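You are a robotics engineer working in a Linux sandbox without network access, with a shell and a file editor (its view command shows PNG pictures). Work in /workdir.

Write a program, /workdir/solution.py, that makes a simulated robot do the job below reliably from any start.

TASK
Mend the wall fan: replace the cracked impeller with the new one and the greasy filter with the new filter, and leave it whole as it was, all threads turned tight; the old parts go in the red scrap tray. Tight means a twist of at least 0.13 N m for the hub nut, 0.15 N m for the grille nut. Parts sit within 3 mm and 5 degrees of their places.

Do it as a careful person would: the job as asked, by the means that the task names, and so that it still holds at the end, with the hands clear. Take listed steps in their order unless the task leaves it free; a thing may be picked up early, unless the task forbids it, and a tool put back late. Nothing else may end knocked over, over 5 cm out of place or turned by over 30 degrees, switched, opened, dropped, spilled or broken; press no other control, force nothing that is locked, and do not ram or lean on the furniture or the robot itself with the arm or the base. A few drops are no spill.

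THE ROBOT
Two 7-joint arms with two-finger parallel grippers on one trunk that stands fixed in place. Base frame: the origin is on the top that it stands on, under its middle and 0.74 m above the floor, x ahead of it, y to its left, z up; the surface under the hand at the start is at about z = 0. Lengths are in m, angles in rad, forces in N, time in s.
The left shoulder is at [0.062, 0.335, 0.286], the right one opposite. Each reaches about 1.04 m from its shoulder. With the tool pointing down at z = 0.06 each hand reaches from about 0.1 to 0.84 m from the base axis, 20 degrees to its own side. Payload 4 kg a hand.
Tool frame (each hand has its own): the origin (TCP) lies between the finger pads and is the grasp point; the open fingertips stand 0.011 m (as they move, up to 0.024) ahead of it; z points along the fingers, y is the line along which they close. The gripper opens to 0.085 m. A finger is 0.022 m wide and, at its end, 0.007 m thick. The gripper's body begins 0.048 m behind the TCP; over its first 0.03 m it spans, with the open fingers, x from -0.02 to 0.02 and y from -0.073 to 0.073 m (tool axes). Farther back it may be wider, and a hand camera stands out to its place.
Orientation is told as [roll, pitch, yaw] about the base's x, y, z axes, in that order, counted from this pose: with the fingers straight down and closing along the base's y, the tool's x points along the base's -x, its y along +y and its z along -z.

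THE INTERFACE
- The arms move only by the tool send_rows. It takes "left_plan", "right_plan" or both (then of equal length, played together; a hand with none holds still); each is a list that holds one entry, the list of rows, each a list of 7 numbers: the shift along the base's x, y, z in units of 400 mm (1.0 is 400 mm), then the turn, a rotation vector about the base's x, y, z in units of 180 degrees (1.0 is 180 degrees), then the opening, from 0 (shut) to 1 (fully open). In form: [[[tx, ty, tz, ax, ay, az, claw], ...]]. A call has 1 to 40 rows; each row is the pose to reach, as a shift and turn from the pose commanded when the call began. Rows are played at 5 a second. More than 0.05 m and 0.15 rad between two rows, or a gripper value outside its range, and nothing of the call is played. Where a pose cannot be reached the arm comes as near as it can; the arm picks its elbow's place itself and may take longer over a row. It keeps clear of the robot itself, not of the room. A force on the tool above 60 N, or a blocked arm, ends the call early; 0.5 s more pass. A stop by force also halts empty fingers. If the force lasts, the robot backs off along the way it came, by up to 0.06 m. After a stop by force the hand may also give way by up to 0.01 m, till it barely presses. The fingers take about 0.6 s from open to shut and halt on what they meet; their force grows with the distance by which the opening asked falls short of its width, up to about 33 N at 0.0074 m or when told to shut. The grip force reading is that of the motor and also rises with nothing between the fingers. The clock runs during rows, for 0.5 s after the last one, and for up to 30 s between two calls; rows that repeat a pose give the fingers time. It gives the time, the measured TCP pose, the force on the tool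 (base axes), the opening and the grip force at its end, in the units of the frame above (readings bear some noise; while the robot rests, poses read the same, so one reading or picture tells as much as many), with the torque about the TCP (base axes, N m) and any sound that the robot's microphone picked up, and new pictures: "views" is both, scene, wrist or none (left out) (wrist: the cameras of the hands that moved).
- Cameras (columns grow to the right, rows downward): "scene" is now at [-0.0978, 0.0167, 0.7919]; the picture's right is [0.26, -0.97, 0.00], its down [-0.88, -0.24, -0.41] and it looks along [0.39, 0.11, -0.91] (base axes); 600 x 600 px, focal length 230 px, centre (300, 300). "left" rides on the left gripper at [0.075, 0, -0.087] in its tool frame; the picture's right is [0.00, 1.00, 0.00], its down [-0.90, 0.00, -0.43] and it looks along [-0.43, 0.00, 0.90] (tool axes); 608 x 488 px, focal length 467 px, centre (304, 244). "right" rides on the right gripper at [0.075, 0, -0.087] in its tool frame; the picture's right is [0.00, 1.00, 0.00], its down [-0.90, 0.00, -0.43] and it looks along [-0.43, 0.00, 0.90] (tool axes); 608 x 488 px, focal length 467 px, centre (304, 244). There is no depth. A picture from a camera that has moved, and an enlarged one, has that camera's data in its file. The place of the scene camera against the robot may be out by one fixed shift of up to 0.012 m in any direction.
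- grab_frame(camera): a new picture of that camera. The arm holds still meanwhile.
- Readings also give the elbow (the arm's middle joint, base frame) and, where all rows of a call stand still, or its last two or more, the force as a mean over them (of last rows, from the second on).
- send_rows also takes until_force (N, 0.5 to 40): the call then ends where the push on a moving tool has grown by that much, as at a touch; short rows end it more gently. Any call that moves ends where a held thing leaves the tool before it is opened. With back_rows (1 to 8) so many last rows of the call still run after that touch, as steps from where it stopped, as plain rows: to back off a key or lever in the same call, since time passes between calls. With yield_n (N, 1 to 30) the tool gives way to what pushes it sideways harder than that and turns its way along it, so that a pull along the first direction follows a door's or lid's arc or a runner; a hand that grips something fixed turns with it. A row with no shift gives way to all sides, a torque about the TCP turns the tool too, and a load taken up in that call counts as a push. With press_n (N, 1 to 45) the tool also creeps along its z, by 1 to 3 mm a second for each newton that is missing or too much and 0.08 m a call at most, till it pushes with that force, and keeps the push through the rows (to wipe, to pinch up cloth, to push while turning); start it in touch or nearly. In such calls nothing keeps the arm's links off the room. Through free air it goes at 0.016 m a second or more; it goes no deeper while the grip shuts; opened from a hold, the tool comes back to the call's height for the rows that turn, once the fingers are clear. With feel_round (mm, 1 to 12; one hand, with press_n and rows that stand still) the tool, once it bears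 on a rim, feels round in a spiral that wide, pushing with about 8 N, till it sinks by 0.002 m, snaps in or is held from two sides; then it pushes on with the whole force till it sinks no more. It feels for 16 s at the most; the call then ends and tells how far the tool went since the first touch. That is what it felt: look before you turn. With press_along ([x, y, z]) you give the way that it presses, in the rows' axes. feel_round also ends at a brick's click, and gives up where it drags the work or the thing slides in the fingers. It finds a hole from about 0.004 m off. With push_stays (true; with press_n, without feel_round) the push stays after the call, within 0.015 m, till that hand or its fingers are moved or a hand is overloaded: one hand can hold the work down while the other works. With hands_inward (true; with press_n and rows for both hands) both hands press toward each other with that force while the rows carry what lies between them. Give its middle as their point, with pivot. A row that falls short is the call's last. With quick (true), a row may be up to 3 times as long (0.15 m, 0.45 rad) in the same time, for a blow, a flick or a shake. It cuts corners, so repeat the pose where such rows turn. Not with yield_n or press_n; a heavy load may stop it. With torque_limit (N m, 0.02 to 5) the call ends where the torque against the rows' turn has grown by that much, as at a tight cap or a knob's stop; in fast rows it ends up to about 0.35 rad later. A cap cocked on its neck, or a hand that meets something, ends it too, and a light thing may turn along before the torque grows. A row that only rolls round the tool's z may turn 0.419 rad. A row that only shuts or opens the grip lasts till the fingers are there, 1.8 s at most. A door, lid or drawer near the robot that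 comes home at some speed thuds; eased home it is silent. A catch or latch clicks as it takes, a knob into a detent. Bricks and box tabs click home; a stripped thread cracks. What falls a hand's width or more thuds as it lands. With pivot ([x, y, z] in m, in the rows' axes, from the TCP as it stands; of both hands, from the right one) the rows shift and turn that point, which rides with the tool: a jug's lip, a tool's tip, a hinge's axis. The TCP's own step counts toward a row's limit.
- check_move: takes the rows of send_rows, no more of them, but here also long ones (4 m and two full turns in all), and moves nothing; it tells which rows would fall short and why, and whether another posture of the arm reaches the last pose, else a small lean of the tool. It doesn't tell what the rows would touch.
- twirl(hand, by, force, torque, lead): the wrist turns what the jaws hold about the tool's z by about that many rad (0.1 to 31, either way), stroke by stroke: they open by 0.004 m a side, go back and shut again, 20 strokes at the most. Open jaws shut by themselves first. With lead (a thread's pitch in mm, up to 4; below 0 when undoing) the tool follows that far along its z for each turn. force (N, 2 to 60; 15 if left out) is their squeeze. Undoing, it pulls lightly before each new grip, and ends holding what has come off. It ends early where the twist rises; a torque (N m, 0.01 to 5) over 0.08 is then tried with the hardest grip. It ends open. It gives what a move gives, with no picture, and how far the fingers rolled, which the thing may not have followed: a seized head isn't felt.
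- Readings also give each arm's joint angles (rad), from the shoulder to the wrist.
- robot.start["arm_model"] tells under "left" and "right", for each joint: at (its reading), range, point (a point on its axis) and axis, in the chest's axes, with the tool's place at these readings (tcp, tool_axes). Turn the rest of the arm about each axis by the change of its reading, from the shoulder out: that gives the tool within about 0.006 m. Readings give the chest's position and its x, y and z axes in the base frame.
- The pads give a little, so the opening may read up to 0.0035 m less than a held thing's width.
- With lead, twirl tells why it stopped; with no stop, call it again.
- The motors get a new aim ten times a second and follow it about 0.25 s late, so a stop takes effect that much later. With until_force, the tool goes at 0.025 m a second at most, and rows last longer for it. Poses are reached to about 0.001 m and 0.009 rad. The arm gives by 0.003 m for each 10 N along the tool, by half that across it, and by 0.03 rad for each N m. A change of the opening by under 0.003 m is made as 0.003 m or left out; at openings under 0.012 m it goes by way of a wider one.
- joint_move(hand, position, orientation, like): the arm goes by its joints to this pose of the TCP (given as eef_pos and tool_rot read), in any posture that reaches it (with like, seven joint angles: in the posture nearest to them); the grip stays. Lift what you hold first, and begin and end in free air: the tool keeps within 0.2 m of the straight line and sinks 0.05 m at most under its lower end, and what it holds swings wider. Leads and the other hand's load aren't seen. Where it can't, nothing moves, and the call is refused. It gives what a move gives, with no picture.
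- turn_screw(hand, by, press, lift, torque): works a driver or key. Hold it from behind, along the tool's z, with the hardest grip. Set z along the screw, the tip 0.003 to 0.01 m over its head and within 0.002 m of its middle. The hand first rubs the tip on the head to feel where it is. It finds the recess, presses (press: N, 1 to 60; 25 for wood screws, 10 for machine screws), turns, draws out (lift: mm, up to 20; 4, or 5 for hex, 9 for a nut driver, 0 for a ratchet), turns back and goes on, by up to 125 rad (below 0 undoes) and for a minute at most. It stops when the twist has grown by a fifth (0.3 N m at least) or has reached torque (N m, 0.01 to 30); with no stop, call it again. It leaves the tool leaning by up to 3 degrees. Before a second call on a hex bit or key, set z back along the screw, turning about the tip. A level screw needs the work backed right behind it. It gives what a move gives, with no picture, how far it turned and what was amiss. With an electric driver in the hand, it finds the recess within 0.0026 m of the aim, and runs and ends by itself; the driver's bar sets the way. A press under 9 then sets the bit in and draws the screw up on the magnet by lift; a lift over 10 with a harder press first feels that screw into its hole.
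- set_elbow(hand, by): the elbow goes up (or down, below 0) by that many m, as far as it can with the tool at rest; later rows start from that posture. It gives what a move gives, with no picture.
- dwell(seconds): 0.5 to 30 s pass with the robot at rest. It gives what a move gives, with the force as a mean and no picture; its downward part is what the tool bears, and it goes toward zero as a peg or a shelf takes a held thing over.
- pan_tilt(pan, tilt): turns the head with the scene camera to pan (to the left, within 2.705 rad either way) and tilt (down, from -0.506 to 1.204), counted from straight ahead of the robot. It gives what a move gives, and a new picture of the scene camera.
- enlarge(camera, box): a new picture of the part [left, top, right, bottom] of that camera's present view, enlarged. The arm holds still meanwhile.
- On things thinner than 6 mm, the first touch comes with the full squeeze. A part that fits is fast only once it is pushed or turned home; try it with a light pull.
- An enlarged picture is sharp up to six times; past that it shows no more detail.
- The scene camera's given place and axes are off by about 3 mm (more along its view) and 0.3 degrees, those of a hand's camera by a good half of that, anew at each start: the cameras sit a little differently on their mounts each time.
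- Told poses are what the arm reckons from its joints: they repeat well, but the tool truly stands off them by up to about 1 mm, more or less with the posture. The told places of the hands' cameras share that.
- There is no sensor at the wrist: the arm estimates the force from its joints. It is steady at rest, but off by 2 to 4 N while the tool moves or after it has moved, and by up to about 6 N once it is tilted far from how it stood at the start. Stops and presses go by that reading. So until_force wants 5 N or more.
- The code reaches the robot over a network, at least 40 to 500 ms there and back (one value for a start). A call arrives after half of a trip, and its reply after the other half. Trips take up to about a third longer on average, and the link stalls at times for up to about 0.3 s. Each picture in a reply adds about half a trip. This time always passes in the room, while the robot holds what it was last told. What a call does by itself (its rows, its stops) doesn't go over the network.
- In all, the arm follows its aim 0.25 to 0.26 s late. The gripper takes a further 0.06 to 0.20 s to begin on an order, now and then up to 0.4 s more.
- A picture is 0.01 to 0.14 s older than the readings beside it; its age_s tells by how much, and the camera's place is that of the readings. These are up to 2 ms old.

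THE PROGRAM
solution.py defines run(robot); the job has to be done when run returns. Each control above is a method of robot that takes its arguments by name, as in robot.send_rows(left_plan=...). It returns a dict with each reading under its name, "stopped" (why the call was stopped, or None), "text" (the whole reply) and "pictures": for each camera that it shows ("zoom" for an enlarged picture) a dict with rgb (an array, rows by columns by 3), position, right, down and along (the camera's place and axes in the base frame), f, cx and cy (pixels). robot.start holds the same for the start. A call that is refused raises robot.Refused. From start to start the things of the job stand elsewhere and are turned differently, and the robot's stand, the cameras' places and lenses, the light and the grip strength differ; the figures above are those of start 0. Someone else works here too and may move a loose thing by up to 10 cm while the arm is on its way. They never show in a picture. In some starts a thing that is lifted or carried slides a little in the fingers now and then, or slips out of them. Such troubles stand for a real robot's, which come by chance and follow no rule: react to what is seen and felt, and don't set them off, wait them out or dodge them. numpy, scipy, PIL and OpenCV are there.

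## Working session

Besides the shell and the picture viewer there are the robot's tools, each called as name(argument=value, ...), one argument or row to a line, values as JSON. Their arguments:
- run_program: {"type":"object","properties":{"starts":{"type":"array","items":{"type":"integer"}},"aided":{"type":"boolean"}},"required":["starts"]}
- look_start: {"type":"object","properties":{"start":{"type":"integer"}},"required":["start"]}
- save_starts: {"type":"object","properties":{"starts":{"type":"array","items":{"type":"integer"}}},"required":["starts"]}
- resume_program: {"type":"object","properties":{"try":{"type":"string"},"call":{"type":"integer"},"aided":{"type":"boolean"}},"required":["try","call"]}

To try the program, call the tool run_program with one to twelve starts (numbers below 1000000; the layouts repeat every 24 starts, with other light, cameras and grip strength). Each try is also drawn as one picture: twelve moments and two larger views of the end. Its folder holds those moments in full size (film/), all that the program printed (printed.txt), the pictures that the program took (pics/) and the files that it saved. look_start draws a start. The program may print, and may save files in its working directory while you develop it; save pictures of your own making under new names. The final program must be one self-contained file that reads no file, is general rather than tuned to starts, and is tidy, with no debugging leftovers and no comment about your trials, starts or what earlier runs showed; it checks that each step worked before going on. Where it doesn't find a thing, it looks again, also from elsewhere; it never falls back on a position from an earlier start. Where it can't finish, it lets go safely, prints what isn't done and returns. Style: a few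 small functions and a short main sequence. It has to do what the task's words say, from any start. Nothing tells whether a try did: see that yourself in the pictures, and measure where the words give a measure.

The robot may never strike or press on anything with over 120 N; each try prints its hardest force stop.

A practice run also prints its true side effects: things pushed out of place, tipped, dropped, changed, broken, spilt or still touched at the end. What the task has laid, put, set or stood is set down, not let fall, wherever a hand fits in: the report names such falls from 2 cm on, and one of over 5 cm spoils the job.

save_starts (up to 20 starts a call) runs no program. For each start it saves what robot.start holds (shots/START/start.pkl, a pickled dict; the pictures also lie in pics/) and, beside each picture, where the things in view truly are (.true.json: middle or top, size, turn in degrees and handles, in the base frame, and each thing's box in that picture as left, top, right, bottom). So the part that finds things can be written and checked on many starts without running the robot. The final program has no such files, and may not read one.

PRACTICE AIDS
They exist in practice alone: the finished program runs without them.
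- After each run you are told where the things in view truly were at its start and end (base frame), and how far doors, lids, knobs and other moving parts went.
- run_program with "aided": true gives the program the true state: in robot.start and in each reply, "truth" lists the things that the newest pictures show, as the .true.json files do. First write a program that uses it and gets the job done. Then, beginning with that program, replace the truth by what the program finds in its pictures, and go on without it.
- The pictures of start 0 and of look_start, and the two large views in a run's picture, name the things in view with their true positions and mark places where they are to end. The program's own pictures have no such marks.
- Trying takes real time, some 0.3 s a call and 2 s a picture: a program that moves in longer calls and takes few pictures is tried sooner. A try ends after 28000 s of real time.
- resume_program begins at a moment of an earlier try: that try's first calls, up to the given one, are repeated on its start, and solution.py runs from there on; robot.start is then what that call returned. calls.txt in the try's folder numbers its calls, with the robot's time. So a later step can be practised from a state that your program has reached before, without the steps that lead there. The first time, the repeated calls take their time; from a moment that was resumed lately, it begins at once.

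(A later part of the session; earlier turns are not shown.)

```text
l 82.9 [0.2858 0.4796 0.175 ] -5.19 e [-1.2  1.6  0. ] f [0.6 0.3 0.4] tz 0.01 w 0.0551

start 3: the program ran to its end; ended at 83 s after 52 calls; force stops 0; side effects: none; picture: runs/017_start3/film.png
truly, at the start (base frame, m): fan housing middle [0.141, 0.156, 0.055], turned -96.0 degrees; new impeller middle [0.337, 0.191, 0.012], turned 75.0 degrees; new filter middle [0.254, -0.167, 0.011], turned -129.0 degrees; fan grille middle [0.141, 0.156, 0.097], turned -96.0 degrees; grille nut middle [0.148, 0.23, 0.107], turned -96.0 degrees; grille nut middle [0.133, 0.083, 0.107], turned -96.0 degrees; greasy filter middle [0.141, 0.156, 0.083], turned -96.0 degrees; red scrap tray top [0.26, 0.44, 0.004], turned -90.0 degrees; leaflet middle [0.541, 0.167, 0.133], turned -88.0 degrees; red scrap tray middle [0.26, 0.44, 0.013], turned -90.0 degrees
truly, at the end (base frame, m): fan housing middle [0.141, 0.156, 0.055], turned -96.0 degrees; new impeller middle [0.338, 0.193, 0.012], turned 76.0 degrees; new filter middle [0.255, -0.167, 0.011], turned -129.0 degrees; fan grille middle [0.141, 0.156, 0.097], turned -96.0 degrees; grille nut middle [0.148, 0.23, 0.107], turned -96.0 degrees; grille nut middle [0.133, 0.083, 0.107], turned -96.0 degrees; greasy filter middle [0.141, 0.156, 0.083], turned -96.0 degrees; red scrap tray top [0.26, 0.44, 0.004], turned -90.0 degrees; red scrap tray middle [0.26, 0.44, 0.013], turned -90.0 degrees; leaflet middle [0.541, 0.167, 0.133], turned -88.0 degrees
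1 w 0.0556 
   q [ 0.326 -0.047  0.813  1.337  0.035  1.833 -0.033] [0.0479, -0.3421, 0.706]
== new filter right 0.5335213210360014 0.25338705570727166
r 46.6 [ 0.3189 -0.4808  0.3302] -3.67 e [-0.9 -0.8  0.2] f [0.1 0.7 0.3] tz 0.02 w 0.0556 
r 49.5 [ 0.2532 -0.1675  0.33  ] -2.25 e [-0.8 -0.5  0. ] f [ 0.1  1.8 -0.7] tz -0.04 w 0.0556 
r 51.1 [ 0.2538 -0.1681  0.1314] -2.26 e [-0.2 -1.1 -0.6] f [-0.4  1.1  0.2] tz 0.05 w 0.0556 
r 52.1 [ 0.2535 -0.168   0.1321] -2.26 e [-0.5 -1.   0.1] f [-0.1  0.8  0. ] tz 0.03 w 0.0556 
r 53.3 [ 0.2535 -0.1677  0.0315] -2.25 e [-0.5 -0.7 -0.5] f [1.1 1.2 0.8] tz 0.04 w 0.0556 
r 54.8 [ 0.2533 -0.1679  0.0318] -2.25 e [-0.7 -0.9 -0.2] f [1.1 1.1 0.6] tz 0.03 w 0.012 
r 55.8 [ 0.2533 -0.168   0.0721] -2.25 e [-0.7 -1.   0.1] f [ 1.3  2.3 -0.5] tz -0.04 w 0.012 
r 57.0 [ 0.2537 -0.1687  0.1703] -2.25 e [-0.3 -1.7  0.3] f [-0.3  1.  -2. ] tz -0.02 w 0.012 
r 57.8 [ 0.2571 -0.1273  0.1699] -2.25 e [-0.6 -0.3 -0.1] f [ 0.8 -0.3 -0.4] tz 0.02 w 0.012 
r 58.6 [ 0.2529 -0.1674  0.1698] -2.25 e [-1.1 -0.4 -0.2] f [-0.6  0.3 -0.5] tz 0.0 w 0.012 
r 59.8 [ 0.2528 -0.1677  0.0439] -2.25 e [-1.2 -0.7 -0.1] f [-1.3  1.7 -0.7] tz 0.1 w 0.012 
   in hand [(array([ 0.001,  0.001, -0.021]), -129.0, 0)] [('new filter', [0.254, -0.167, 0.023], -129.0, 0)]
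r 61.7 [ 0.2538 -0.1676  0.0314] -2.25 e [-0.2 -0.6  4.4] f [-1.2  1.9  1.2] tz 0.04 w 0.012 stopped in row 5 (right hand): the force on the tool changed by as much as was asked; the commanded pose now lies on the row's lin
r 63.0 [ 0.2538 -0.1676  0.0313] -2.25 e [ 0.   0.  -0.1] f [-1.5  2.1  0.5] tz 0.05 w 0.0548 
r 65.0 [ 0.2534 -0.1685  0.3301] -2.25 e [-0.4 -0.9  0.1] f [ 0.3  0.4 -0.6] tz -0.09 w 0.0548 
r 68.5 [ 0.3193 -0.4805  0.4802] -3.67 e [-0.5 -0.5  0.2] f [ 0.   1.6 -1. ] tz -0.04 w 0.0548 
   q [ 0.45  -0.054  0.922  1.335  0.047  1.836 -0.042] [0.0471, -0.345, 0.7059]
== fan grille right 0.19192967462067975 0.49270376495415574
r 71.4 [ 0.4863 -0.5761  0.3306] -3.66 e [-0.4  0.3  0.6] f [-0.3  0.6 -0.5] tz 0.11 w 0.0548 
r 76.4 [0.1401 0.156  0.3305] -1.67 e [-0.9  0.   0.5] f [-0.3  1.3 -0.1] tz 0.01 w 0.0548 
r 77.6 [0.1408 0.1563 0.2259] -1.67 e [-0.2  0.3  0.9] f [ 0.8  0.8 -0.4] tz 0.03 w 0.0548 
r 79.6 [0.141  0.156  0.2248] -1.18 e [ 0.   0.  -0.2] f [ 0.4  0.6 -1.4] tz 0.03 w 0.0548 
r 81.2 [0.14   0.1555 0.2252] -2.17 e [-1.  -0.5  0.2] f [ 0.5  1.7 -2.2] tz -0.1 w 0.0548 
r 82.4 [0.1408 0.1558 0.1749] -2.17 e [-0.2 -0.2 -0.1] f [-1.   1.2 -1.2] tz 0.11 w 0.0548

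start 5: the program ran to its end; ended at 77 s after 52 calls; force stops 0; side effects: none; picture: runs/017_start5/film.png
truly, at the start (base frame, m): fan housing middle [0.289, 0.338, 0.055], turned -163.0 degrees; new impeller middle [0.099, 0.145, 0.012], turned -150.0 degrees; new filter middle [0.198, -0.076, 0.011], turned -2.0 degrees; fan grille middle [0.289, 0.338, 0.097], turned -163.0 degrees; grille nut middle [0.36, 0.359, 0.107], turned -163.0 degrees; grille nut middle [0.218, 0.316, 0.107], turned -163.0 degrees; greasy filter middle [0.289, 0.338, 0.083], turned -163.0 degrees; red scrap tray top [0.566, 0.481, 0.004], turned -135.0 degrees; leaflet middle [0.534, 0.092, 0.133], turned -134.0 degrees; red scrap tray middle [0.566, 0.481, 0.013], turned -135.0 degrees
truly, at the end (base frame, m): fan housing middle [0.289, 0.338, 0.055], turned -163.0 degrees; new impeller middle [0.098, 0.145, 0.012], turned -150.0 degrees; new filter middle [0.199, -0.076, 0.011], turned -2.0 degrees; fan grille middle [0.289, 0.338, 0.097], turned -163.0 degrees; grille nut middle [0.36, 0.359, 0.107], turned -163.0 degrees; grille nut middle [0.218, 0.316, 0.107], turned -163.0 degrees; greasy filter middle [0.289, 0.338, 0.083], turned -163.0 degrees; red scrap tray top [0.566, 0.481, 0.004], turned -135.0 degrees; leaflet middle [0.534, 0.092, 0.133], turned -134.0 degrees; red scrap tray middle [0.566, 0.481, 0.013], turned -135.0 degrees
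 tz -0.04 w 0.056 
   q [ 0.778 -0.012  0.002  1.316 -0.002  1.831  0.002] [0.0599, -0.3379, 0.707]
== new filter right 0.42881231325604446 0.2890674661735561
r 41.5 [ 0.272  -0.1183  0.3295] -2.36 e [-0.1 -0.4 -0.5] f [ 1.2 -1.1  0.7] tz 0.01 w 0.056 
r 45.6 [ 0.1982 -0.0764  0.33  ] -0.03 e [ 0.2 -0.4  0. ] f [ 1.8 -2.2 -0.1] tz -0.03 w 0.056 
r 47.2 [ 0.1979 -0.0769  0.1322] -0.04 e [-0.1 -0.9  0.2] f [ 0.1 -0.7  2.5] tz 0.03 w 0.056 
r 48.3 [ 0.198  -0.0767  0.1326] -0.04 e [ 0.  -0.7  0.6] f [ 0.2 -0.7  2.3] tz 0.07 w 0.056 
r 49.5 [ 0.1981 -0.0769  0.0322] -0.03 e [ 0.1 -0.9  0.2] f [ 0.2 -0.3 -0.5] tz 0.01 w 0.056 
r 50.7 [ 0.1979 -0.077   0.0321] -0.03 e [-0.1 -1.   0.1] f [ 1.  -0.1  0.5] tz 0.04 w 0.0119 
r 51.9 [ 0.198  -0.0756  0.0727] -0.04 e [0.  0.4 0.7] f [-0.4 -0.6 -0.4] tz -0.04 w 0.0119 
r 53.1 [ 0.1982 -0.0764  0.1703] -0.03 e [ 0.2 -0.4  0.3] f [-0.6 -2.4 -1.1] tz 0.07 w 0.0119 
r 54.0 [ 0.1843 -0.036   0.1701] -0.04 e [ 0.7 -0.2  0.1] f [ 0.5 -1.4 -0.5] tz 0.06 w 0.0119 
r 54.8 [ 0.1984 -0.0761  0.17  ] -0.04 e [ 0.4 -0.1  0. ] f [-0.1 -0.1 -0.4] tz -0.01 w 0.0119 
r 56.1 [ 0.1976 -0.0761  0.0441] -0.03 e [-0.4 -0.1  0.1] f [-0.2 -0.5 -1.6] tz -0.04 w 0.0119 
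   in hand [(array([ 0.   ,  0.   , -0.021]), -2.0, 0)] [('new filter', [0.198, -0.076, 0.023], -2.0, 0)]
r 57.9 [ 0.1982 -0.076   0.032 ] -0.04 e [0.2 0.  5. ] f [-0.5 -0.7  4.3] tz 0.1 w 0.0119 stopped in row 5 (right hand): the force on the tool changed by as much as was asked; the commanded pose now lies on the row's lin
r 59.2 [ 0.1984 -0.0759  0.0319] -0.03 e [ 0.2  0.1 -0.1] f [ 1.6 -1.2  2.7] tz -0.01 w 0.0551 
r 61.3 [ 0.1979 -0.0762  0.3301] -0.04 e [-0.3 -0.2  0.1] f [ 1.4  1.1 -1.4] tz 0.0 w 0.0551 
r 65.3 [ 0.2726 -0.1183  0.4798] -2.36 e [ 0.5 -0.4 -0.2] f [ 0.1  0.1 -1.6] tz -0.08 w 0.0551 
   q [ 0.565  0.    -0.215  1.304  0.002  1.84   0.003] [0.0619, -0.3352, 0.707]
== fan grille left 0.22913969538253295 0.7061621626793665
l 66.3 [-0.0668  0.6022  0.33  ] -1.13 e [-0.   0.3  0. ] f [-1.   0.9 -1.4] tz 0.32 w 0.0853 
l 70.0 [0.2886 0.3376 0.3306] -2.84 e [-0.4 -0.4  0.6] f [-0.8 -0.9 -0.8] tz 0.19 w 0.0551 
l 71.5 [0.2887 0.3378 0.2255] -2.84 e [-0.3 -0.2  0.5] f [ 1.5 -0.4 -0.8] tz 0.28 w 0.0551 
l 73.7 [0.2897 0.3381 0.2255] -4.35 e [0.7 0.1 0.5] f [ 0.2 -0.9 -0.4] tz 0.2 w 0.0551 
l 75.7 [0.2894 0.3386 0.2248] -5.85 e [ 0.4  0.6 -0.2] f [ 0.   0.1 -0.4] tz 0.21 w 0.0551 
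l 76.9 [0.2894 0.3382 0.1754] -5.84 e [0.4 0.2 0.4] f [ 0.5 -0.9 -0.5] tz 0.29 w 0.0551

start 6: the program ran to its end; ended at 89 s after 52 calls; force stops 0; side effects: none; picture: runs/017_start6/film.png
truly, at the start (base frame, m): fan housing middle [0.263, 0.208, 0.055], turned -170.0 degrees; new impeller middle [-0.093, 0.104, 0.012], turned 46.0 degrees; new filter middle [0.123, -0.135, 0.011], turned 30.0 degrees; fan grille middle [0.263, 0.208, 0.097], turned -170.0 degrees; grille nut middle [0.336, 0.221, 0.107], turned -170.0 degrees; grille nut middle [0.19, 0.195, 0.107], turned -170.0 degrees; greasy filter middle [0.263, 0.208, 0.083], turned -170.0 degrees; red scrap tray top [0.495, 0.41, 0.004], turned -135.0 degrees; leaflet middle [0.468, 0.023, 0.133], turned -127.0 degrees; red scrap tray middle [0.495, 0.41, 0.013], turned -135.0 degrees
truly, at the end (base frame, m): fan housing middle [0.263, 0.208, 0.055], turned -170.0 degrees; new impeller middle [-0.095, 0.114, 0.012], turned 46.0 degrees; new filter middle [0.123, -0.135, 0.011], turned 30.0 degrees; fan grille middle [0.263, 0.208, 0.097], turned -170.0 degrees; grille nut middle [0.336, 0.221, 0.107], turned -170.0 degrees; grille nut middle [0.19, 0.195, 0.107], turned -170.0 degrees; greasy filter middle [0.263, 0.208, 0.083], turned -170.0 degrees; red scrap tray top [0.495, 0.41, 0.004], turned -135.0 degrees; leaflet middle [0.468, 0.023, 0.133], turned -127.0 degrees
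her arm; short by 0.033 m and 0.0
l 61.6 [ 0.3727 -0.019   0.3249] -2.37 e [249.7 116.  292.9] f [-0.7 -0.1  1.7] tz 0.0 w 0.0 
l 63.1 [ 0.3726 -0.019   0.3653] -2.37 e [249.6 116.  293.3] f [0.  1.3 0.6] tz 0.01 w 0.0 
l 64.5 [ 0.3735 -0.0169  0.461 ] -2.36 e [250.5 118.1 291. ] f [ 2.4  2.1 -3.7] tz 0.03 w 0.0 
l 65.7 [ 0.4256 -0.0398  0.463 ] -2.37 e [249.5 115.8 293. ] f [-1.1  0.2  1.1] tz -0.12 w 0.0 
l 67.0 [ 0.3746 -0.0171  0.4618] -2.36 e [251.6 117.9 291.8] f [ 5.2  1.7 -2.3] tz -0.03 w 0.0 
l 68.4 [ 0.3729 -0.019   0.3368] -2.37 e [249.9 116.  292.8] f [-0.6  1.3  0.4] tz -0.19 w 0.0 
   in hand [(array([-0.25 , -0.116, -0.326]), 30.0, 0)] [('new filter', [0.123, -0.135, 0.011], 30.0, 0)]
l 70.8 [ 0.3731 -0.0189  0.3245] -2.37 e [250.1 116.1 297.5] f [-0.6  1.   1. ] tz -0.1 w 0.0 left hand out of reach, approached as far as the arm can: row 5 (row 5: the arm would meet the other arm; short by 0.004 m and 0.0
l 72.2 [ 0.3731 -0.0189  0.3246] -2.37 e [250.1 116.1 297.6] f [-0.7  1.   1.1] tz -0.1 w 0.0551 
l 74.5 [ 0.3749 -0.0162  0.5002] -2.35 e [251.9 118.8 170.2] f [ 4.4  4.1 -2.6] tz -0.28 w 0.0551 left hand out of reach, approached as far as the arm can: row 5 (row 5: joint 6 at its end (1 is at the shoulder); short by 0.04 m
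l 76.4 [ 0.3876 -0.0134  0.5004] -2.35 e [ 467.1 -642.5  150.4] f [-0.9  0.4  0.7] tz -0.16 w 0.0551 left hand out of reach, approached as far as the arm can: row 1 (row 1: joint 6 at its end (1 is at the shoulder); short by 0.024 
   q [ 0.782  0.478 -0.061  0.597  0.03   2.049 -1.614] [0.201, 0.1979, 0.6602]
== fan grille right 0.2368396081739708 0.5750243473106161
r 77.8 [ 0.3241 -0.0675  0.4466] -2.36 e [-124.8 -126.4  116.6] f [-19.3 -21.8  17. ] tz 0.15 w 0.0853 right hand out of reach, approached as far as the arm can: row 3 (row 3: the arm would meet the other arm; short by 0.007 m and 0.
r 80.5 [ 0.2689 -0.0022  0.4334] -1.46 e [   5.9 -210.2  103.4] f [ 1.2 -0.3  1.9] tz 0.04 w 0.0551 right hand out of reach, approached as far as the arm can: row 7 (row 7: the arm would meet the other arm; short by 0.004 m and 0.
r 81.9 [ 0.2698 -0.0034  0.328 ] -1.47 e [   6.8 -211.4  103. ] f [-0.4  0.1  2.5] tz -0.05 w 0.0551 
r 84.4 [ 0.2696 -0.0025  0.3286] -2.97 e [   6.6 -210.5  103.6] f [ 0.8 -0.8  2.4] tz 0.12 w 0.0551 
r 86.9 [ 0.2697 -0.0025  0.3284] -4.47 e [   6.7 -210.5  103.4] f [-1.   0.2  2.3] tz 0.0 w 0.0551 
r 88.6 [ 0.2705 -0.0027  0.2782] -4.46 e [   7.5 -210.7  103.2] f [-0.4 -0.8  1.7] tz 0.02 w 0.0551

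start 8: the program ran to its end; ended at 91 s after 52 calls; force stops 0; side effects: none; picture: runs/017_start8/film.png
truly, at the start (base frame, m): fan housing middle [0.272, 0.275, 0.055], turned -65.0 degrees; new impeller middle [0.129, 0.068, 0.012], turned -99.0 degrees; new filter middle [0.114, -0.093, 0.011], turned 178.0 degrees; fan grille middle [0.272, 0.275, 0.097], turned -65.0 degrees; grille nut middle [0.24, 0.342, 0.107], turned -65.0 degrees; grille nut middle [0.304, 0.208, 0.107], turned -65.0 degrees; greasy filter middle [0.272, 0.275, 0.083], turned -65.0 degrees; red scrap tray top [0.26, 0.54, 0.004], turned -90.0 degrees; leaflet middle [0.512, 0.252, 0.133], turned -87.0 degrees; red scrap tray middle [0.26, 0.54, 0.013], turned -90.0 degrees
truly, at the end (base frame, m): fan housing middle [0.272, 0.275, 0.055], turned -65.0 degrees; new impeller middle [0.13, 0.069, 0.012], turned -99.0 degrees; new filter middle [0.113, -0.093, 0.011], turned 178.0 degrees; fan grille middle [0.272, 0.275, 0.097], turned -65.0 degrees; grille nut middle [0.24, 0.342, 0.107], turned -65.0 degrees; grille nut middle [0.304, 0.208, 0.107], turned -65.0 degrees; greasy filter middle [0.272, 0.275, 0.083], turned -65.0 degrees; red scrap tray top [0.26, 0.54, 0.004], turned -90.0 degrees; leaflet middle [0.512, 0.252, 0.133], turned -87.0 degrees; red scrap tray middle [0.26, 0.54, 0.013], turned -90.0 degrees
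 [-0.6  0.  -0.4] f [ 1.8 -0.2  1.5] tz -0.06 w 0.0853 
l 51.9 [ 0.1148 -0.0932  0.3297] -3.18 e [ 0.8 -0.2 -0.3] f [1.1 0.4 0.5] tz -0.04 w 0.0551 
l 54.2 [ 0.1134 -0.0935  0.1324] -3.18 e [-0.6 -0.5  0.4] f [ 1.5 -0.3  1.1] tz -0.04 w 0.0551 
l 55.0 [ 0.1134 -0.0935  0.1321] -3.18 e [-0.6 -0.5  0.1] f [ 1.8 -0.3  0.9] tz -0.05 w 0.0551 
l 56.2 [ 0.1146 -0.0929  0.0319] -3.18 e [ 0.6  0.1 -0.1] f [3.2 0.  1.3] tz -0.01 w 0.0551 
l 57.6 [ 0.1146 -0.0929  0.0322] -3.18 e [0.6 0.1 0.2] f [ 3.1 -0.2  1.1] tz -0.02 w 0.0119 
l 59.2 [ 0.114  -0.0932  0.0712] -3.18 e [ 0.  -0.2 -0.8] f [2.6 0.2 0.2] tz -0.02 w 0.0119 
l 60.3 [ 0.1139 -0.0923  0.1701] -3.18 e [-0.1  0.7  0.1] f [1.6 0.5 0.2] tz 0.0 w 0.0119 
l 61.3 [ 0.1626 -0.1147  0.1696] -3.18 e [-0.1  0.  -0.4] f [1.6 1.1 0.1] tz -0.08 w 0.0119 
l 62.3 [ 0.1139 -0.0932  0.1695] -3.18 e [-0.1 -0.2 -0.5] f [4.  0.6 0.6] tz -0.01 w 0.0119 
l 63.4 [ 0.1137 -0.0928  0.0434] -3.18 e [-0.3  0.2 -0.6] f [2.2 0.  1. ] tz -0.03 w 0.0119 
   in hand [(array([-0.001, -0.   , -0.021]), 178.0, 0)] [('new filter', [0.113, -0.093, 0.022], 178.0, 0)]
l 65.1 [ 0.1136 -0.0929  0.0321] -3.18 e [-0.4  0.1  5.1] f [2.5 0.  3.5] tz -0.02 w 0.0119 stopped in row 5 (left hand): the force on the tool changed by as much as was asked; the commanded pose now lies on the row's line
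l 66.4 [ 0.1138 -0.0932  0.0318] -3.18 e [ 0.2 -0.3 -0.3] f [1.8 0.7 2.9] tz 0.02 w 0.0551 
l 68.5 [ 0.1137 -0.0925  0.3303] -3.18 e [0.1 0.4 0.3] f [ 2.1  0.7 -1.2] tz -0.05 w 0.0551 
l 77.1 [-0.0786  0.6296  0.3502] -1.13 e [0.9 0.5 0.2] f [2.1 0.9 1.9] tz -0.05 w 0.0551 
   q [-0.857  0.052  1.234  1.698 -0.051  1.428  0.091] [0.071, 0.3581, 0.706]
== fan grille right 0.21901826407859235 0.6410686390707316
r 79.5 [ 0.5359 -0.6059  0.3296] -3.67 e [-0.4 -0.9 -0.4] f [-1.4  1.2 -0.1] tz 0.02 w 0.0551 
r 82.9 [ 0.6413 -0.2618  0.3382] -2.74 e [ 369.3 -536.8    8.2] f [-2.4 -3.1  2.8] tz -0.07 w 0.0551 stops so far: 1 | stopped in row 15 (right hand): the arm was blocked (hand on something outside); the commanded pose is now the measured one
r 86.6 [0.2711 0.2704 0.2232] -2.69 e [-0.9 -4.6 -1.8] f [-2.5 -0.2  0.3] tz 0.02 w 0.0551 stops so far: 1
r 87.5 [0.2716 0.2713 0.2237] -2.59 e [-0.4 -3.7 -1.3] f [-2.3  0.2  1. ] tz 0.02 w 0.0551 stops so far: 1
r 89.6 [0.2719 0.2709 0.224 ] -4.09 e [-0.1 -4.1 -1. ] f [-3.2 -1.6 -1.3] tz 0.03 w 0.0551 stops so far: 1
r 90.6 [0.2716 0.2703 0.1731] -4.08 e [-0.4 -4.7 -1.9] f [-2.8  1.2  2.7] tz 0.09 w 0.0551 stops so far: 1

start 13: the program ran to its end; ended at 83 s after 52 calls; force stops 0; side effects: none; picture: runs/017_start13/film.png
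truly, at the start (base frame, m): fan housing middle [0.252, 0.4, 0.055], turned -132.0 degrees; new impeller middle [0.193, 0.078, 0.012], turned 143.0 degrees; new filter middle [0.107, -0.097, 0.011], turned -73.0 degrees; fan grille middle [0.252, 0.4, 0.097], turned -132.0 degrees; grille nut middle [0.301, 0.455, 0.107], turned -132.0 degrees; grille nut middle [0.202, 0.344, 0.107], turned -132.0 degrees; greasy filter middle [0.252, 0.4, 0.083], turned -132.0 degrees; red scrap tray top [0.566, 0.481, 0.004], turned -135.0 degrees; leaflet middle [0.554, 0.172, 0.133], turned -138.0 degrees; red scrap tray middle [0.566, 0.481, 0.013], turned -135.0 degrees
truly, at the end (base frame, m): fan housing middle [0.252, 0.4, 0.055], turned -132.0 degrees; new impeller middle [0.192, 0.079, 0.012], turned 143.0 degrees; new filter middle [0.107, -0.097, 0.011], turned -73.0 degrees; fan grille middle [0.252, 0.4, 0.097], turned -132.0 degrees; grille nut middle [0.301, 0.455, 0.107], turned -132.0 degrees; grille nut middle [0.202, 0.344, 0.107], turned -132.0 degrees; greasy filter middle [0.252, 0.4, 0.083], turned -132.0 degrees; red scrap tray top [0.566, 0.481, 0.004], turned -135.0 degrees; red scrap tray middle [0.566, 0.481, 0.013], turned -135.0 degrees; leaflet middle [0.563, 0.174, 0.133], turned -137.0 degrees
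0.     1.84   0.002] [0.0618, -0.3359, 0.7071]
== new filter left 0.42957886353963 0.23769307941124412
l 39.5 [-0.1219  0.7197  0.3302] -1.14 e [-0.4  0.4  0.2] f [ 0.4  0.6 -1.6] tz 0.03 w 0.085 
l 45.9 [0.338  0.0034 0.3306] -3.86 e [231.  100.4   0.6] f [ 0.   0.3 -0.3] tz -0.04 w 0.0554 left hand out of reach, approached as far as the arm can: row 29 (row 29: the arm would meet the other arm; short by 0.037 m and 0
l 48.7 [0.3379 0.0036 0.1323] -3.86 e [230.9 100.6   0.3] f [-0.3  0.7 -1. ] tz -0.01 w 0.0554 
l 49.7 [0.3379 0.0039 0.1325] -3.86 e [230.9 100.9   0.5] f [-0.4  0.3 -0.6] tz 0.0 w 0.0554 
l 50.9 [0.3378 0.0033 0.0323] -3.86 e [230.8 100.3   0.3] f [ 0.9  1.1 -1.5] tz -0.05 w 0.0554 
l 52.3 [0.3377 0.0035 0.0325] -3.86 e [230.7 100.5   0.5] f [ 1.3  0.7 -1.4] tz -0.06 w 0.0 
l 53.2 [0.3382 0.004  0.0724] -3.86 e [231.2 101.    0.4] f [-0.2  0.  -1.9] tz -0.18 w 0.0 
l 54.6 [0.3384 0.0042 0.171 ] -3.86 e [231.4 101.2   1. ] f [ 1.   1.7 -0.9] tz -0.23 w 0.0 
l 55.5 [ 0.3873 -0.0185  0.171 ] -3.85 e [231.7 101.    1. ] f [-1.4  0.2  0.5] tz -0.04 w 0.0 
l 56.6 [0.3383 0.0043 0.1706] -3.85 e [231.3 101.3   0.6] f [ 1.9  0.2 -2.1] tz 0.05 w 0.0 
l 57.8 [0.3381 0.0036 0.0441] -3.86 e [2.311e+02 1.006e+02 1.000e-01] f [ 0.4 -0.2  0. ] tz 0.1 w 0.0 
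   in hand [(array([-0.231, -0.101, -0.033]), -73.0, 0)] [('new filter', [0.107, -0.097, 0.011], -73.0, 0)]
l 59.5 [0.3379 0.0039 0.027 ] -3.86 e [230.9 100.9   0. ] f [1.1 1.3 1. ] tz 0.07 w 0.0 
l 60.7 [0.3378 0.0037 0.0268] -3.86 e [ 2.308e+02  1.007e+02 -2.000e-01] f [1.1 1.3 1.1] tz 0.09 w 0.0558 
l 62.9 [0.338  0.004  0.3303] -3.86 e [231.  101.    0.3] f [-0.1  0.4 -0.9] tz -0.25 w 0.0558 
l 71.4 [0.1524 0.7306 0.35  ] -0.57 e [231.9 101.5   0. ] f [ 0.5 -0.8 -0.8] tz 0.03 w 0.0558 
   q [-1.452  0.243 -0.138  1.443  0.033  1.459 -1.257] [0.0661, 0.4299, 0.695]
== fan grille left 0.2043624231604235 0.7548271325277066
l 72.4 [0.1647 0.7031 0.3305] -0.57 e [231.5 101.2   0.5] f [-0.1 -0.3 -0.4] tz -0.01 w 0.0558 
l 75.8 [0.4832 0.5007 0.3297] -1.74 e [231.2 100.7  -0.3] f [-0.7 -0.5 -1. ] tz -0.07 w 0.0558 
l 77.1 [0.4834 0.501  0.2248] -1.74 e [ 2.314e+02  1.010e+02 -2.000e-01] f [-0.4  0.2 -0.8] tz -0.05 w 0.0558 
l 79.9 [0.4834 0.501  0.2255] -3.24 e [231.4 101.    0.5] f [ 0.9 -0.7 -0.8] tz -0.04 w 0.0558 
l 82.0 [0.4836 0.5003 0.2254] -4.74 e [231.6 100.3   0.4] f [-0.2  1.3 -0.7] tz 0.01 w 0.0558 
l 83.1 [0.4833 0.5003 0.1755] -4.74 e [231.3 100.3   0.5] f [ 1.7 -0.1 -1.7] tz 0.23 w 0.0558

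start 15: the program ran to its end; ended at 77 s after 52 calls; force stops 0; side effects: none; picture: runs/017_start15/film.png
truly, at the start (base frame, m): fan housing middle [0.301, 0.288, 0.055], turned -95.0 degrees; new impeller middle [0.162, -0.027, 0.012], turned -98.0 degrees; new filter middle [0.079, 0.143, 0.011], turned 70.0 degrees; fan grille middle [0.301, 0.288, 0.097], turned -95.0 degrees; grille nut middle [0.308, 0.362, 0.107], turned -95.0 degrees; grille nut middle [0.295, 0.214, 0.107], turned -95.0 degrees; greasy filter middle [0.301, 0.288, 0.083], turned -95.0 degrees; red scrap tray top [0.566, 0.481, 0.004], turned -135.0 degrees; leaflet middle [0.574, 0.13, 0.133], turned -146.0 degrees; red scrap tray middle [0.566, 0.481, 0.013], turned -135.0 degrees
truly, at the end (base frame, m): fan housing middle [0.301, 0.288, 0.055], turned -95.0 degrees; new impeller middle [0.162, -0.027, 0.012], turned -98.0 degrees; new filter middle [0.079, 0.144, 0.011], turned 70.0 degrees; fan grille middle [0.301, 0.288, 0.097], turned -95.0 degrees; grille nut middle [0.308, 0.362, 0.107], turned -95.0 degrees; grille nut middle [0.295, 0.214, 0.107], turned -95.0 degrees; greasy filter middle [0.301, 0.288, 0.083], turned -95.0 degrees; red scrap tray top [0.566, 0.481, 0.004], turned -135.0 degrees; leaflet middle [0.574, 0.13, 0.133], turned -146.0 degrees; red scrap tray middle [0.566, 0.481, 0.013], turned -135.0 degrees
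.014] [0.062, -0.3349, 0.7071]
== new filter right 0.1879627622695517 0.4733814529531126
r 38.0 [0.3951 0.0043 0.3296] -2.35 e [ 0.4 -0.4 -0.4] f [0.6 0.7 1.8] tz -0.1 w 0.0555 
r 43.7 [0.0791 0.1429 0.3301] 1.22 e [ 0.1 -0.1  0.1] f [ 2.3  1.2 -0.4] tz -0.16 w 0.0555 
r 45.3 [0.079  0.1426 0.1317] 1.22 e [ 0.  -0.4 -0.3] f [1.9 2.4 1.2] tz -0.01 w 0.0555 
r 46.1 [0.0794 0.1425 0.1322] 1.22 e [ 0.4 -0.5  0.2] f [1.9 2.3 1. ] tz -0.01 w 0.0555 
r 47.2 [0.0788 0.1421 0.032 ] 1.22 e [-0.2 -0.9  0. ] f [0.9 1.9 1.5] tz -0.06 w 0.0555 
r 48.4 [0.0789 0.1423 0.0318] 1.22 e [-0.1 -0.7 -0.2] f [0.7 1.9 0.4] tz -0.17 w 0.012 
r 49.2 [0.079  0.1422 0.0725] 1.22 e [ 0.  -0.8  0.5] f [-0.7  2.7 -1.7] tz 0.0 w 0.012 
r 50.4 [0.0791 0.1425 0.1706] 1.22 e [ 0.1 -0.5  0.6] f [ 0.5  0.  -1.3] tz -0.07 w 0.012 
r 51.3 [0.0292 0.1717 0.1699] 1.22 e [-0.7 -0.8 -0.1] f [ 1.9 -0.1  0.1] tz 0.0 w 0.012 
r 52.3 [0.0787 0.1428 0.1711] 1.22 e [-0.3 -0.2  1.1] f [ 0.5  1.3 -1. ] tz -0.13 w 0.012 
r 53.4 [0.0792 0.1425 0.0431] 1.22 e [ 0.2 -0.5 -0.9] f [0.8 1.4 1.8] tz 0.03 w 0.012 
   in hand [(array([-0.   ,  0.001, -0.021]), 70.0, 0)] [('new filter', [0.079, 0.143, 0.022], 70.0, 0)]
r 55.3 [0.0791 0.1433 0.0317] 1.22 e [0.1 0.3 4.7] f [0.5 0.  0.9] tz -0.06 w 0.012 stopped in row 5 (right hand): the force on the tool changed by as much as was asked; the commanded pose now lies on the row's lin
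r 56.6 [0.0793 0.1423 0.0317] 1.22 e [ 0.2 -1.   0. ] f [ 1.2  0.3 -1.2] tz -0.19 w 0.0555 
r 58.5 [0.0787 0.1417 0.3304] 1.22 e [-0.4 -1.6  0.4] f [ 2.4  1.4 -1.7] tz 0.02 w 0.0555 
r 64.3 [ 0.2722 -0.119   0.4802] -2.36 e [ 0.1 -1.1  0.2] f [0.7 1.5 1. ] tz 0.05 w 0.0555 
   q [ 0.567 -0.003 -0.204  1.306 -0.005  1.84   0.012] [0.061, -0.3359, 0.7069]
== fan grille right 0.24463237725207185 0.6633287269521801
r 67.4 [0.449  0.058  0.3309] -2.35 e [ 0.1 -0.9  0.9] f [-0.3  0.9  0.6] tz -0.06 w 0.0555 
r 70.0 [0.3289 0.2558 0.3295] -1.76 e [ 27.9 -32.2  -0.5] f [ 1.4  0.  -0.7] tz -0.08 w 0.0555 right hand out of reach, approached as far as the arm can: row 8 (row 8: joint 4, 6 at its end (1 is at the shoulder); short by 0.
r 72.2 [0.3292 0.2563 0.2252] -1.76 e [ 28.2 -31.7   0.2] f [0.8 1.3 0.4] tz 0.07 w 0.0555 
r 74.1 [0.329  0.2564 0.2248] -3.26 e [ 28.  -31.6  -0.2] f [ 1.4  0.3 -0.5] tz 0.05 w 0.0555 
r 76.2 [0.3293 0.2557 0.2245] -4.76 e [ 28.3 -32.3  -0.5] f [ 1.3 -0.6 -0.1] tz 0.05 w 0.0555 
r 77.3 [0.3293 0.256  0.1751] -4.75 e [ 28.3 -32.    0.1] f [1.1 1.2 0. ] tz 0.01 w 0.0555

start 17: the program crashed; ended at 63 s after 30 calls; force stops 3, the hardest at 72 N; side effects: wall fan leaflet is still touched; picture: runs/017_start17/film.png
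truly, at the start (base frame, m): fan housing middle [0.164, 0.068, 0.055], turned -90.0 degrees; new impeller middle [0.315, -0.123, 0.012], turned 103.0 degrees; new filter middle [0.274, -0.283, 0.011], turned 6.0 degrees; fan grille middle [0.164, 0.068, 0.097], turned -90.0 degrees; grille nut middle [0.164, 0.142, 0.107], turned -90.0 degrees; grille nut middle [0.163, -0.006, 0.107], turned -90.0 degrees; greasy filter middle [0.164, 0.068, 0.083], turned -90.0 degrees; red scrap tray top [0.26, 0.34, 0.004], turned -90.0 degrees; leaflet middle [0.505, 0.05, 0.133], turned -89.0 degrees; red scrap tray middle [0.26, 0.34, 0.013], turned -90.0 degrees
truly, at the end (base frame, m): fan housing middle [0.164, 0.068, 0.055], turned -90.0 degrees; new impeller middle [0.175, -0.166, 0.012], turned -59.0 degrees; new filter middle [0.168, -0.326, 0.011], turned 2.0 degrees; fan grille middle [0.164, 0.068, 0.097], turned -90.0 degrees; grille nut middle [0.164, 0.142, 0.107], turned -90.0 degrees; grille nut middle [0.163, -0.006, 0.107], turned -90.0 degrees; greasy filter middle [0.164, 0.068, 0.083], turned -90.0 degrees; red scrap tray top [0.26, 0.34, 0.004], turned -90.0 degrees; leaflet middle [0.334, -0.284, 0.133], turned -90.0 degrees
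4 -0.1228  0.0379] 0.08 e [ 0.   0.  -0.1] f [-0.1 -0.7  0.9] tz 0.0 w 0.0551 
r 41.3 [ 0.3155 -0.1236  0.3303] 0.08 e [ 0.1 -0.8  0.3] f [ 1.4 -0.3  0.3] tz -0.03 w 0.0551 
r 47.4 [ 0.3194 -0.48    0.4807] -3.67 e [-0.4  0.   0.7] f [0.1 0.3 1.5] tz -0.01 w 0.0551 
   q [-0.23  -0.017  0.295  1.319  0.002  1.838  0.   ] [0.053, -0.334, 0.7071]
== new filter left 0.649280370872245 0.21910043359153814
l 49.9 [-0.172   0.8288  0.3318] -1.14 e [0.4 0.3 1.8] f [ 0.1 -0.6 -1.2] tz -0.15 w 0.0853 
l 56.6 [0.6471 0.405  0.3509] -2.22 e [ 80.7 451.6  20.9] f [-2.8 -2.1  0.6] tz -0.13 w 0.0551 stops so far: 1, the hardest at 60 N | stopped in row 31 (left hand): the force on the tool passed its limit at 60 N (the readings are from after the stop); the commande
l 61.1 [ 0.3962 -0.074   0.2471] -2.19 e [122.2 209.  115.1] f [-1.7  0.7  5.2] tz -0.01 w 0.0764 stops so far: 2, the hardest at 72 N | stopped in row 15 (left hand): the force on the tool passed its limit at 72 N (the readings are from after the stop); the commande
MOVED [ 0.274 -0.283] {'name': 'new filter', 'centre': [0.21, -0.314, 0.011], 'size': [0.124, 0.124, 0.021], 'yaw': 4.0, 'tilt': 0, 'foot_top_z': [0.0, 0.021]}
l 63.0 [ 0.3416 -0.1896  0.2409] -2.12 e [131.6 124.4 108.9] f [-1.7  0.5  2.2] tz -0.05 w 0.064 stops so far: 3, the hardest at 72 N | stopped in row 6 (left hand): the force on the tool passed its limit at 67 N (the readings are from after the stop); the commanded
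Traceback (most recent call last):
  File "solution.py", line 117, in run
    c = np.array(t['centre'][:2]); A.move([*c, z+0.1]); A.move([*c, z]); A.move(claw=0.0); rep=shot(A, 'held')
                                                        ~~~~~~^^^^^^^^^
  File "solution.py", line 49, in move
    return s.play(way + [way[-1]]*hold, **kw)
           ~~~~~~^^^^^^^^^^^^^^^^^^^^^^^^^^^^
  File "solution.py", line 37, in play
    rep = s.take(s.r.send_rows(**{s.side+'_plan': [s.rows(part)]}, **kw))
                 ~~~~~~~~~~~~~^^^^^^^^^^^^^^^^^^^^^^^^^^^^^^^^^^^^^^^^^^
Refused: row 1 steps farther than a row can; nothing moved

start 20: the program ran to its end; ended at 93 s after 51 calls; force stops 0; side effects: none; picture: runs/017_start20/film.png
truly, at the start (base frame, m): fan housing middle [0.167, 0.147, 0.055], turned -59.0 degrees; new impeller middle [0.052, -0.127, 0.012], turned 66.0 degrees; new filter middle [0.346, -0.229, 0.011], turned 38.0 degrees; fan grille middle [0.167, 0.147, 0.097], turned -59.0 degrees; grille nut middle [0.128, 0.211, 0.107], turned -59.0 degrees; grille nut middle [0.206, 0.084, 0.107], turned -59.0 degrees; greasy filter middle [0.167, 0.147, 0.083], turned -59.0 degrees; red scrap tray top [0.26, 0.44, 0.004], turned -90.0 degrees; leaflet middle [0.525, 0.171, 0.133], turned -88.0 degrees; red scrap tray middle [0.26, 0.44, 0.013], turned -90.0 degrees
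truly, at the end (base frame, m): fan housing middle [0.167, 0.147, 0.055], turned -59.0 degrees; new impeller middle [0.044, -0.123, 0.012], turned 67.0 degrees; new filter middle [0.346, -0.229, 0.011], turned 38.0 degrees; fan grille middle [0.167, 0.147, 0.097], turned -59.0 degrees; grille nut middle [0.128, 0.211, 0.107], turned -59.0 degrees; grille nut middle [0.206, 0.084, 0.107], turned -59.0 degrees; greasy filter middle [0.167, 0.147, 0.083], turned -59.0 degrees; red scrap tray top [0.26, 0.44, 0.004], turned -90.0 degrees; red scrap tray middle [0.26, 0.44, 0.013], turned -90.0 degrees; leaflet middle [0.525, 0.171, 0.133], turned -88.0 degrees
2 w 0.056 
   q [-0.831  0.061  1.269  1.695 -0.054  1.435  0.101] [0.074, 0.36, 0.705]
== new filter right 0.6279148031381327 0.30331007236819546
r 56.5 [ 0.322  -0.4813  0.3298] -3.67 e [-0.7  0.4 -0.2] f [ 1.4 -3.   0. ] tz 0.02 w 0.0851 
r 59.0 [ 0.3457 -0.2282  0.33  ] -2.47 e [-0.3  0.8  0. ] f [ 2.1 -3.  -0.6] tz -0.11 w 0.055 
r 60.6 [ 0.3455 -0.2289  0.132 ] -2.48 e [-0.5  0.1  0. ] f [ 3.3 -1.7 -0.3] tz 0.01 w 0.055 
r 61.5 [ 0.3455 -0.2289  0.1319] -2.48 e [-0.5  0.1 -0.1] f [ 2.6 -2.4 -0.6] tz -0.02 w 0.055 
r 62.8 [ 0.3457 -0.2291  0.0318] -2.48 e [-0.3 -0.1 -0.2] f [ 2.8 -2.   0.3] tz 0.11 w 0.055 
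r 64.0 [ 0.3452 -0.2291  0.0322] -2.48 e [-0.8 -0.1  0.2] f [ 2.6 -1.2  0.3] tz 0.1 w 0.0122 
r 65.1 [ 0.3461 -0.2287  0.072 ] -2.48 e [ 0.1  0.3 -0. ] f [ 3.2 -3.5 -2.6] tz -0.11 w 0.0122 
r 66.3 [ 0.345  -0.2294  0.1704] -2.48 e [-1.  -0.4  0.4] f [ 1.2 -2.3 -2.2] tz -0.09 w 0.0122 
r 67.1 [ 0.3613 -0.1883  0.1694] -2.48 e [-0.3 -0.1 -0.6] f [ 0.3 -2.8 -1.6] tz -0.04 w 0.0122 
r 67.9 [ 0.3453 -0.2286  0.1699] -2.48 e [-0.7  0.4 -0.1] f [ 2.9 -1.4 -0.4] tz -0.13 w 0.0122 
r 69.1 [ 0.3453 -0.2291  0.0439] -2.48 e [-0.7 -0.1 -0.1] f [ 1.5 -3.1 -0.1] tz -0.01 w 0.0122 
   in hand [(array([ 0.001,  0.   , -0.021]), 38.0, 0)] [('new filter', [0.346, -0.229, 0.023], 38.0, 0)]
r 71.3 [ 0.3464 -0.2287  0.032 ] -2.48 e [0.4 0.3 5. ] f [ 0.8 -2.3  0.3] tz -0.03 w 0.0122 stopped in row 5 (right hand): the force on the tool changed by as much as was asked; the commanded pose now lies on the row's lin
r 72.7 [ 0.3455 -0.2288  0.0319] -2.48 e [-0.9 -0.1 -0.1] f [ 1.9 -3.4 -0.7] tz -0.01 w 0.056 
r 74.7 [ 0.3449 -0.2294  0.33  ] -2.48 e [-1.5 -0.7 -0. ] f [ 2.1 -1.  -0.8] tz -0.11 w 0.056 
r 77.4 [ 0.3185 -0.4805  0.4799] -3.67 e [-1.3 -0.5 -0.1] f [ 3.5 -0.9 -1.1] tz 0.01 w 0.056 
   q [ 0.141 -0.035  0.649  1.332  0.017  1.836 -0.012] [0.05, -0.3379, 0.7063]
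== fan grille right 0.21198584858428643 0.4888537613642755
r 79.8 [ 0.4827 -0.5753  0.3298] -3.66 e [-0.7 -0.9 -0.2] f [ 2.2 -1.6 -0.2] tz -0.02 w 0.056 
r 85.4 [0.1673 0.1465 0.3298] -1.03 e [ 0.3 -0.5 -0.2] f [ 1.3 -3.8  0.1] tz -0.06 w 0.056 
r 87.4 [0.1662 0.1472 0.225 ] -1.03 e [-0.8  0.2  0. ] f [ 2.8 -1.5  1.1] tz -0.04 w 0.056 
r 89.4 [0.1658 0.1476 0.2256] -2.53 e [-1.2  0.6  0.6] f [-0.2 -2.4 -0.2] tz -0.05 w 0.056 
r 92.0 [0.1663 0.1471 0.2256] -4.03 e [-0.7  0.1  0.6] f [ 2.3 -2.5 -1.4] tz -0.12 w 0.056 
r 93.2 [0.1668 0.147  0.1752] -4.03 e [-0.2  0.   0.2] f [ 3.5 -3.2 -0.2] tz 0.04 w 0.056

start 22: the program ran to its end; ended at 102 s after 54 calls; force stops 0; side effects: none; picture: runs/017_start22/film.png
truly, at the start (base frame, m): fan housing middle [0.065, 0.166, 0.055], turned -84.0 degrees; new impeller middle [0.184, -0.033, 0.012], turned -148.0 degrees; new filter middle [0.191, -0.226, 0.011], turned -171.0 degrees; fan grille middle [0.065, 0.166, 0.097], turned -84.0 degrees; grille nut middle [0.058, 0.24, 0.107], turned -84.0 degrees; grille nut middle [0.072, 0.093, 0.107], turned -84.0 degrees; greasy filter middle [0.065, 0.166, 0.083], turned -84.0 degrees; red scrap tray top [0.26, 0.34, 0.004], turned -90.0 degrees; leaflet middle [0.511, -0.001, 0.133], turned -98.0 degrees; red scrap tray middle [0.26, 0.34, 0.013], turned -90.0 degrees
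truly, at the end (base frame, m): fan housing middle [0.065, 0.166, 0.055], turned -84.0 degrees; new impeller middle [0.246, -0.036, 0.012], turned -165.0 degrees; new filter middle [0.191, -0.226, 0.011], turned -171.0 degrees; fan grille middle [0.065, 0.166, 0.097], turned -84.0 degrees; grille nut middle [0.058, 0.24, 0.107], turned -84.0 degrees; grille nut middle [0.072, 0.093, 0.107], turned -84.0 degrees; greasy filter middle [0.065, 0.166, 0.083], turned -84.0 degrees; red scrap tray top [0.26, 0.34, 0.004], turned -90.0 degrees; red scrap tray middle [0.26, 0.34, 0.013], turned -90.0 degrees
0.8288  0.3287] -1.14 e [-0.9  0.3 -1.3] f [-1.   0.7 -0.8] tz 0.16 w 0.0853 
l 54.6 [ 0.3152 -0.1791  0.3302] -2.86 e [-0.2  0.2  0.2] f [-1.1  0.1 -0.9] tz 0.31 w 0.0551 
l 56.6 [ 0.1914 -0.2256  0.3301] -2.98 e [0.4 0.4 0.1] f [-0.7  0.5  0.1] tz 0.24 w 0.0551 
l 59.0 [ 0.1909 -0.2259  0.1333] -2.98 e [-0.1  0.1  1.3] f [-1.8  0.9 -0.4] tz 0.18 w 0.0551 
l 60.1 [ 0.191  -0.2258  0.133 ] -2.98 e [0.  0.2 1. ] f [-1.8  1.1 -0.3] tz 0.17 w 0.0551 
l 61.3 [ 0.1913 -0.2263  0.032 ] -2.98 e [ 0.3 -0.3  0. ] f [0.5 1.2 0.9] tz 0.04 w 0.0551 
l 62.8 [ 0.1908 -0.2258  0.0324] -2.98 e [-0.2  0.2  0.4] f [0.3 1.5 0.8] tz 0.14 w 0.0119 
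l 64.7 [ 0.1907 -0.2261  0.0712] -2.98 e [-0.3 -0.1 -0.8] f [-0.5  0.9 -0.1] tz 0.01 w 0.0119 
l 65.9 [ 0.1909 -0.2255  0.1699] -2.98 e [-0.1  0.5 -0.1] f [-0.9  0.3 -1.8] tz 0.06 w 0.0119 
l 67.0 [ 0.2553 -0.2383  0.1694] -2.98 e [-0.3  0.2 -0.6] f [-0.2  0.6 -0.9] tz 0.23 w 0.0119 
l 68.2 [ 0.1907 -0.2264  0.17  ] -2.98 e [-0.3 -0.4  0. ] f [0.4 1.2 0.1] tz 0.08 w 0.0119 
l 70.2 [ 0.191  -0.2256  0.0442] -2.98 e [0.  0.4 0.2] f [-0.9  0.7 -0.2] tz 0.14 w 0.0119 
   in hand [(array([ 0.   ,  0.001, -0.022]), -171.0, 0)] [('new filter', [0.191, -0.225, 0.022], -171.0, 0)]
l 72.3 [ 0.1916 -0.226   0.0323] -2.98 e [0.6 0.  5.3] f [-0.5  0.6  0.2] tz 0.2 w 0.0119 stopped in row 5 (left hand): the force on the tool changed by as much as was asked; the commanded pose now lies on the row's line
l 73.8 [ 0.1912 -0.2261  0.0323] -2.98 e [-0.4 -0.1  0. ] f [-0.3  0.4 -0.1] tz 0.17 w 0.0554 
l 75.8 [ 0.1907 -0.2253  0.3305] -2.98 e [-0.9  0.7  0.5] f [-1.3  0.8 -0.3] tz 0.2 w 0.0554 
l 84.5 [0.1253 0.698  0.3464] -1.47 e [-1.  -0.4  0.1] f [-0.4  1.2  0. ] tz 0.2 w 0.0554 
l 86.9 [-0.0799  0.6285  0.3501] -1.13 e [-0.4 -0.6  0.1] f [-0.6  1.5  0.4] tz 0.17 w 0.0554 
   q [-0.716  0.061  1.396  1.705 -0.061  1.424  0.112] [0.0771, 0.3591, 0.7051]
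== fan grille right 0.16407620180879373 0.49602520097269254
r 89.2 [ 0.4895 -0.5784  0.3302] -3.67 e [-0.1 -0.4  0.2] f [-0.6 -0.1  1.4] tz 0.0 w 0.0554 
r 95.2 [0.0655 0.1664 0.3307] -1.47 e [0.5 0.4 0.7] f [-0.2 -0.4  1.4] tz 0.0 w 0.0554 
r 96.5 [0.0654 0.1666 0.2251] -1.47 e [0.4 0.6 0.1] f [-0.1  0.4  1.1] tz 0.0 w 0.0554 
r 98.5 [0.0642 0.1655 0.2252] -0.97 e [-0.8 -0.5  0.2] f [-0.1 -0.1  1.8] tz -0.18 w 0.0554 
r 100.1 [0.0654 0.1665 0.2256] -1.97 e [0.4 0.5 0.6] f [-0.3 -0.3  2.1] tz -0.01 w 0.0554 
r 101.4 [0.0647 0.1665 0.1752] -1.97 e [-0.3  0.5  0.2] f [-0.2 -0.2  1.1] tz -0.08 w 0.0554
```

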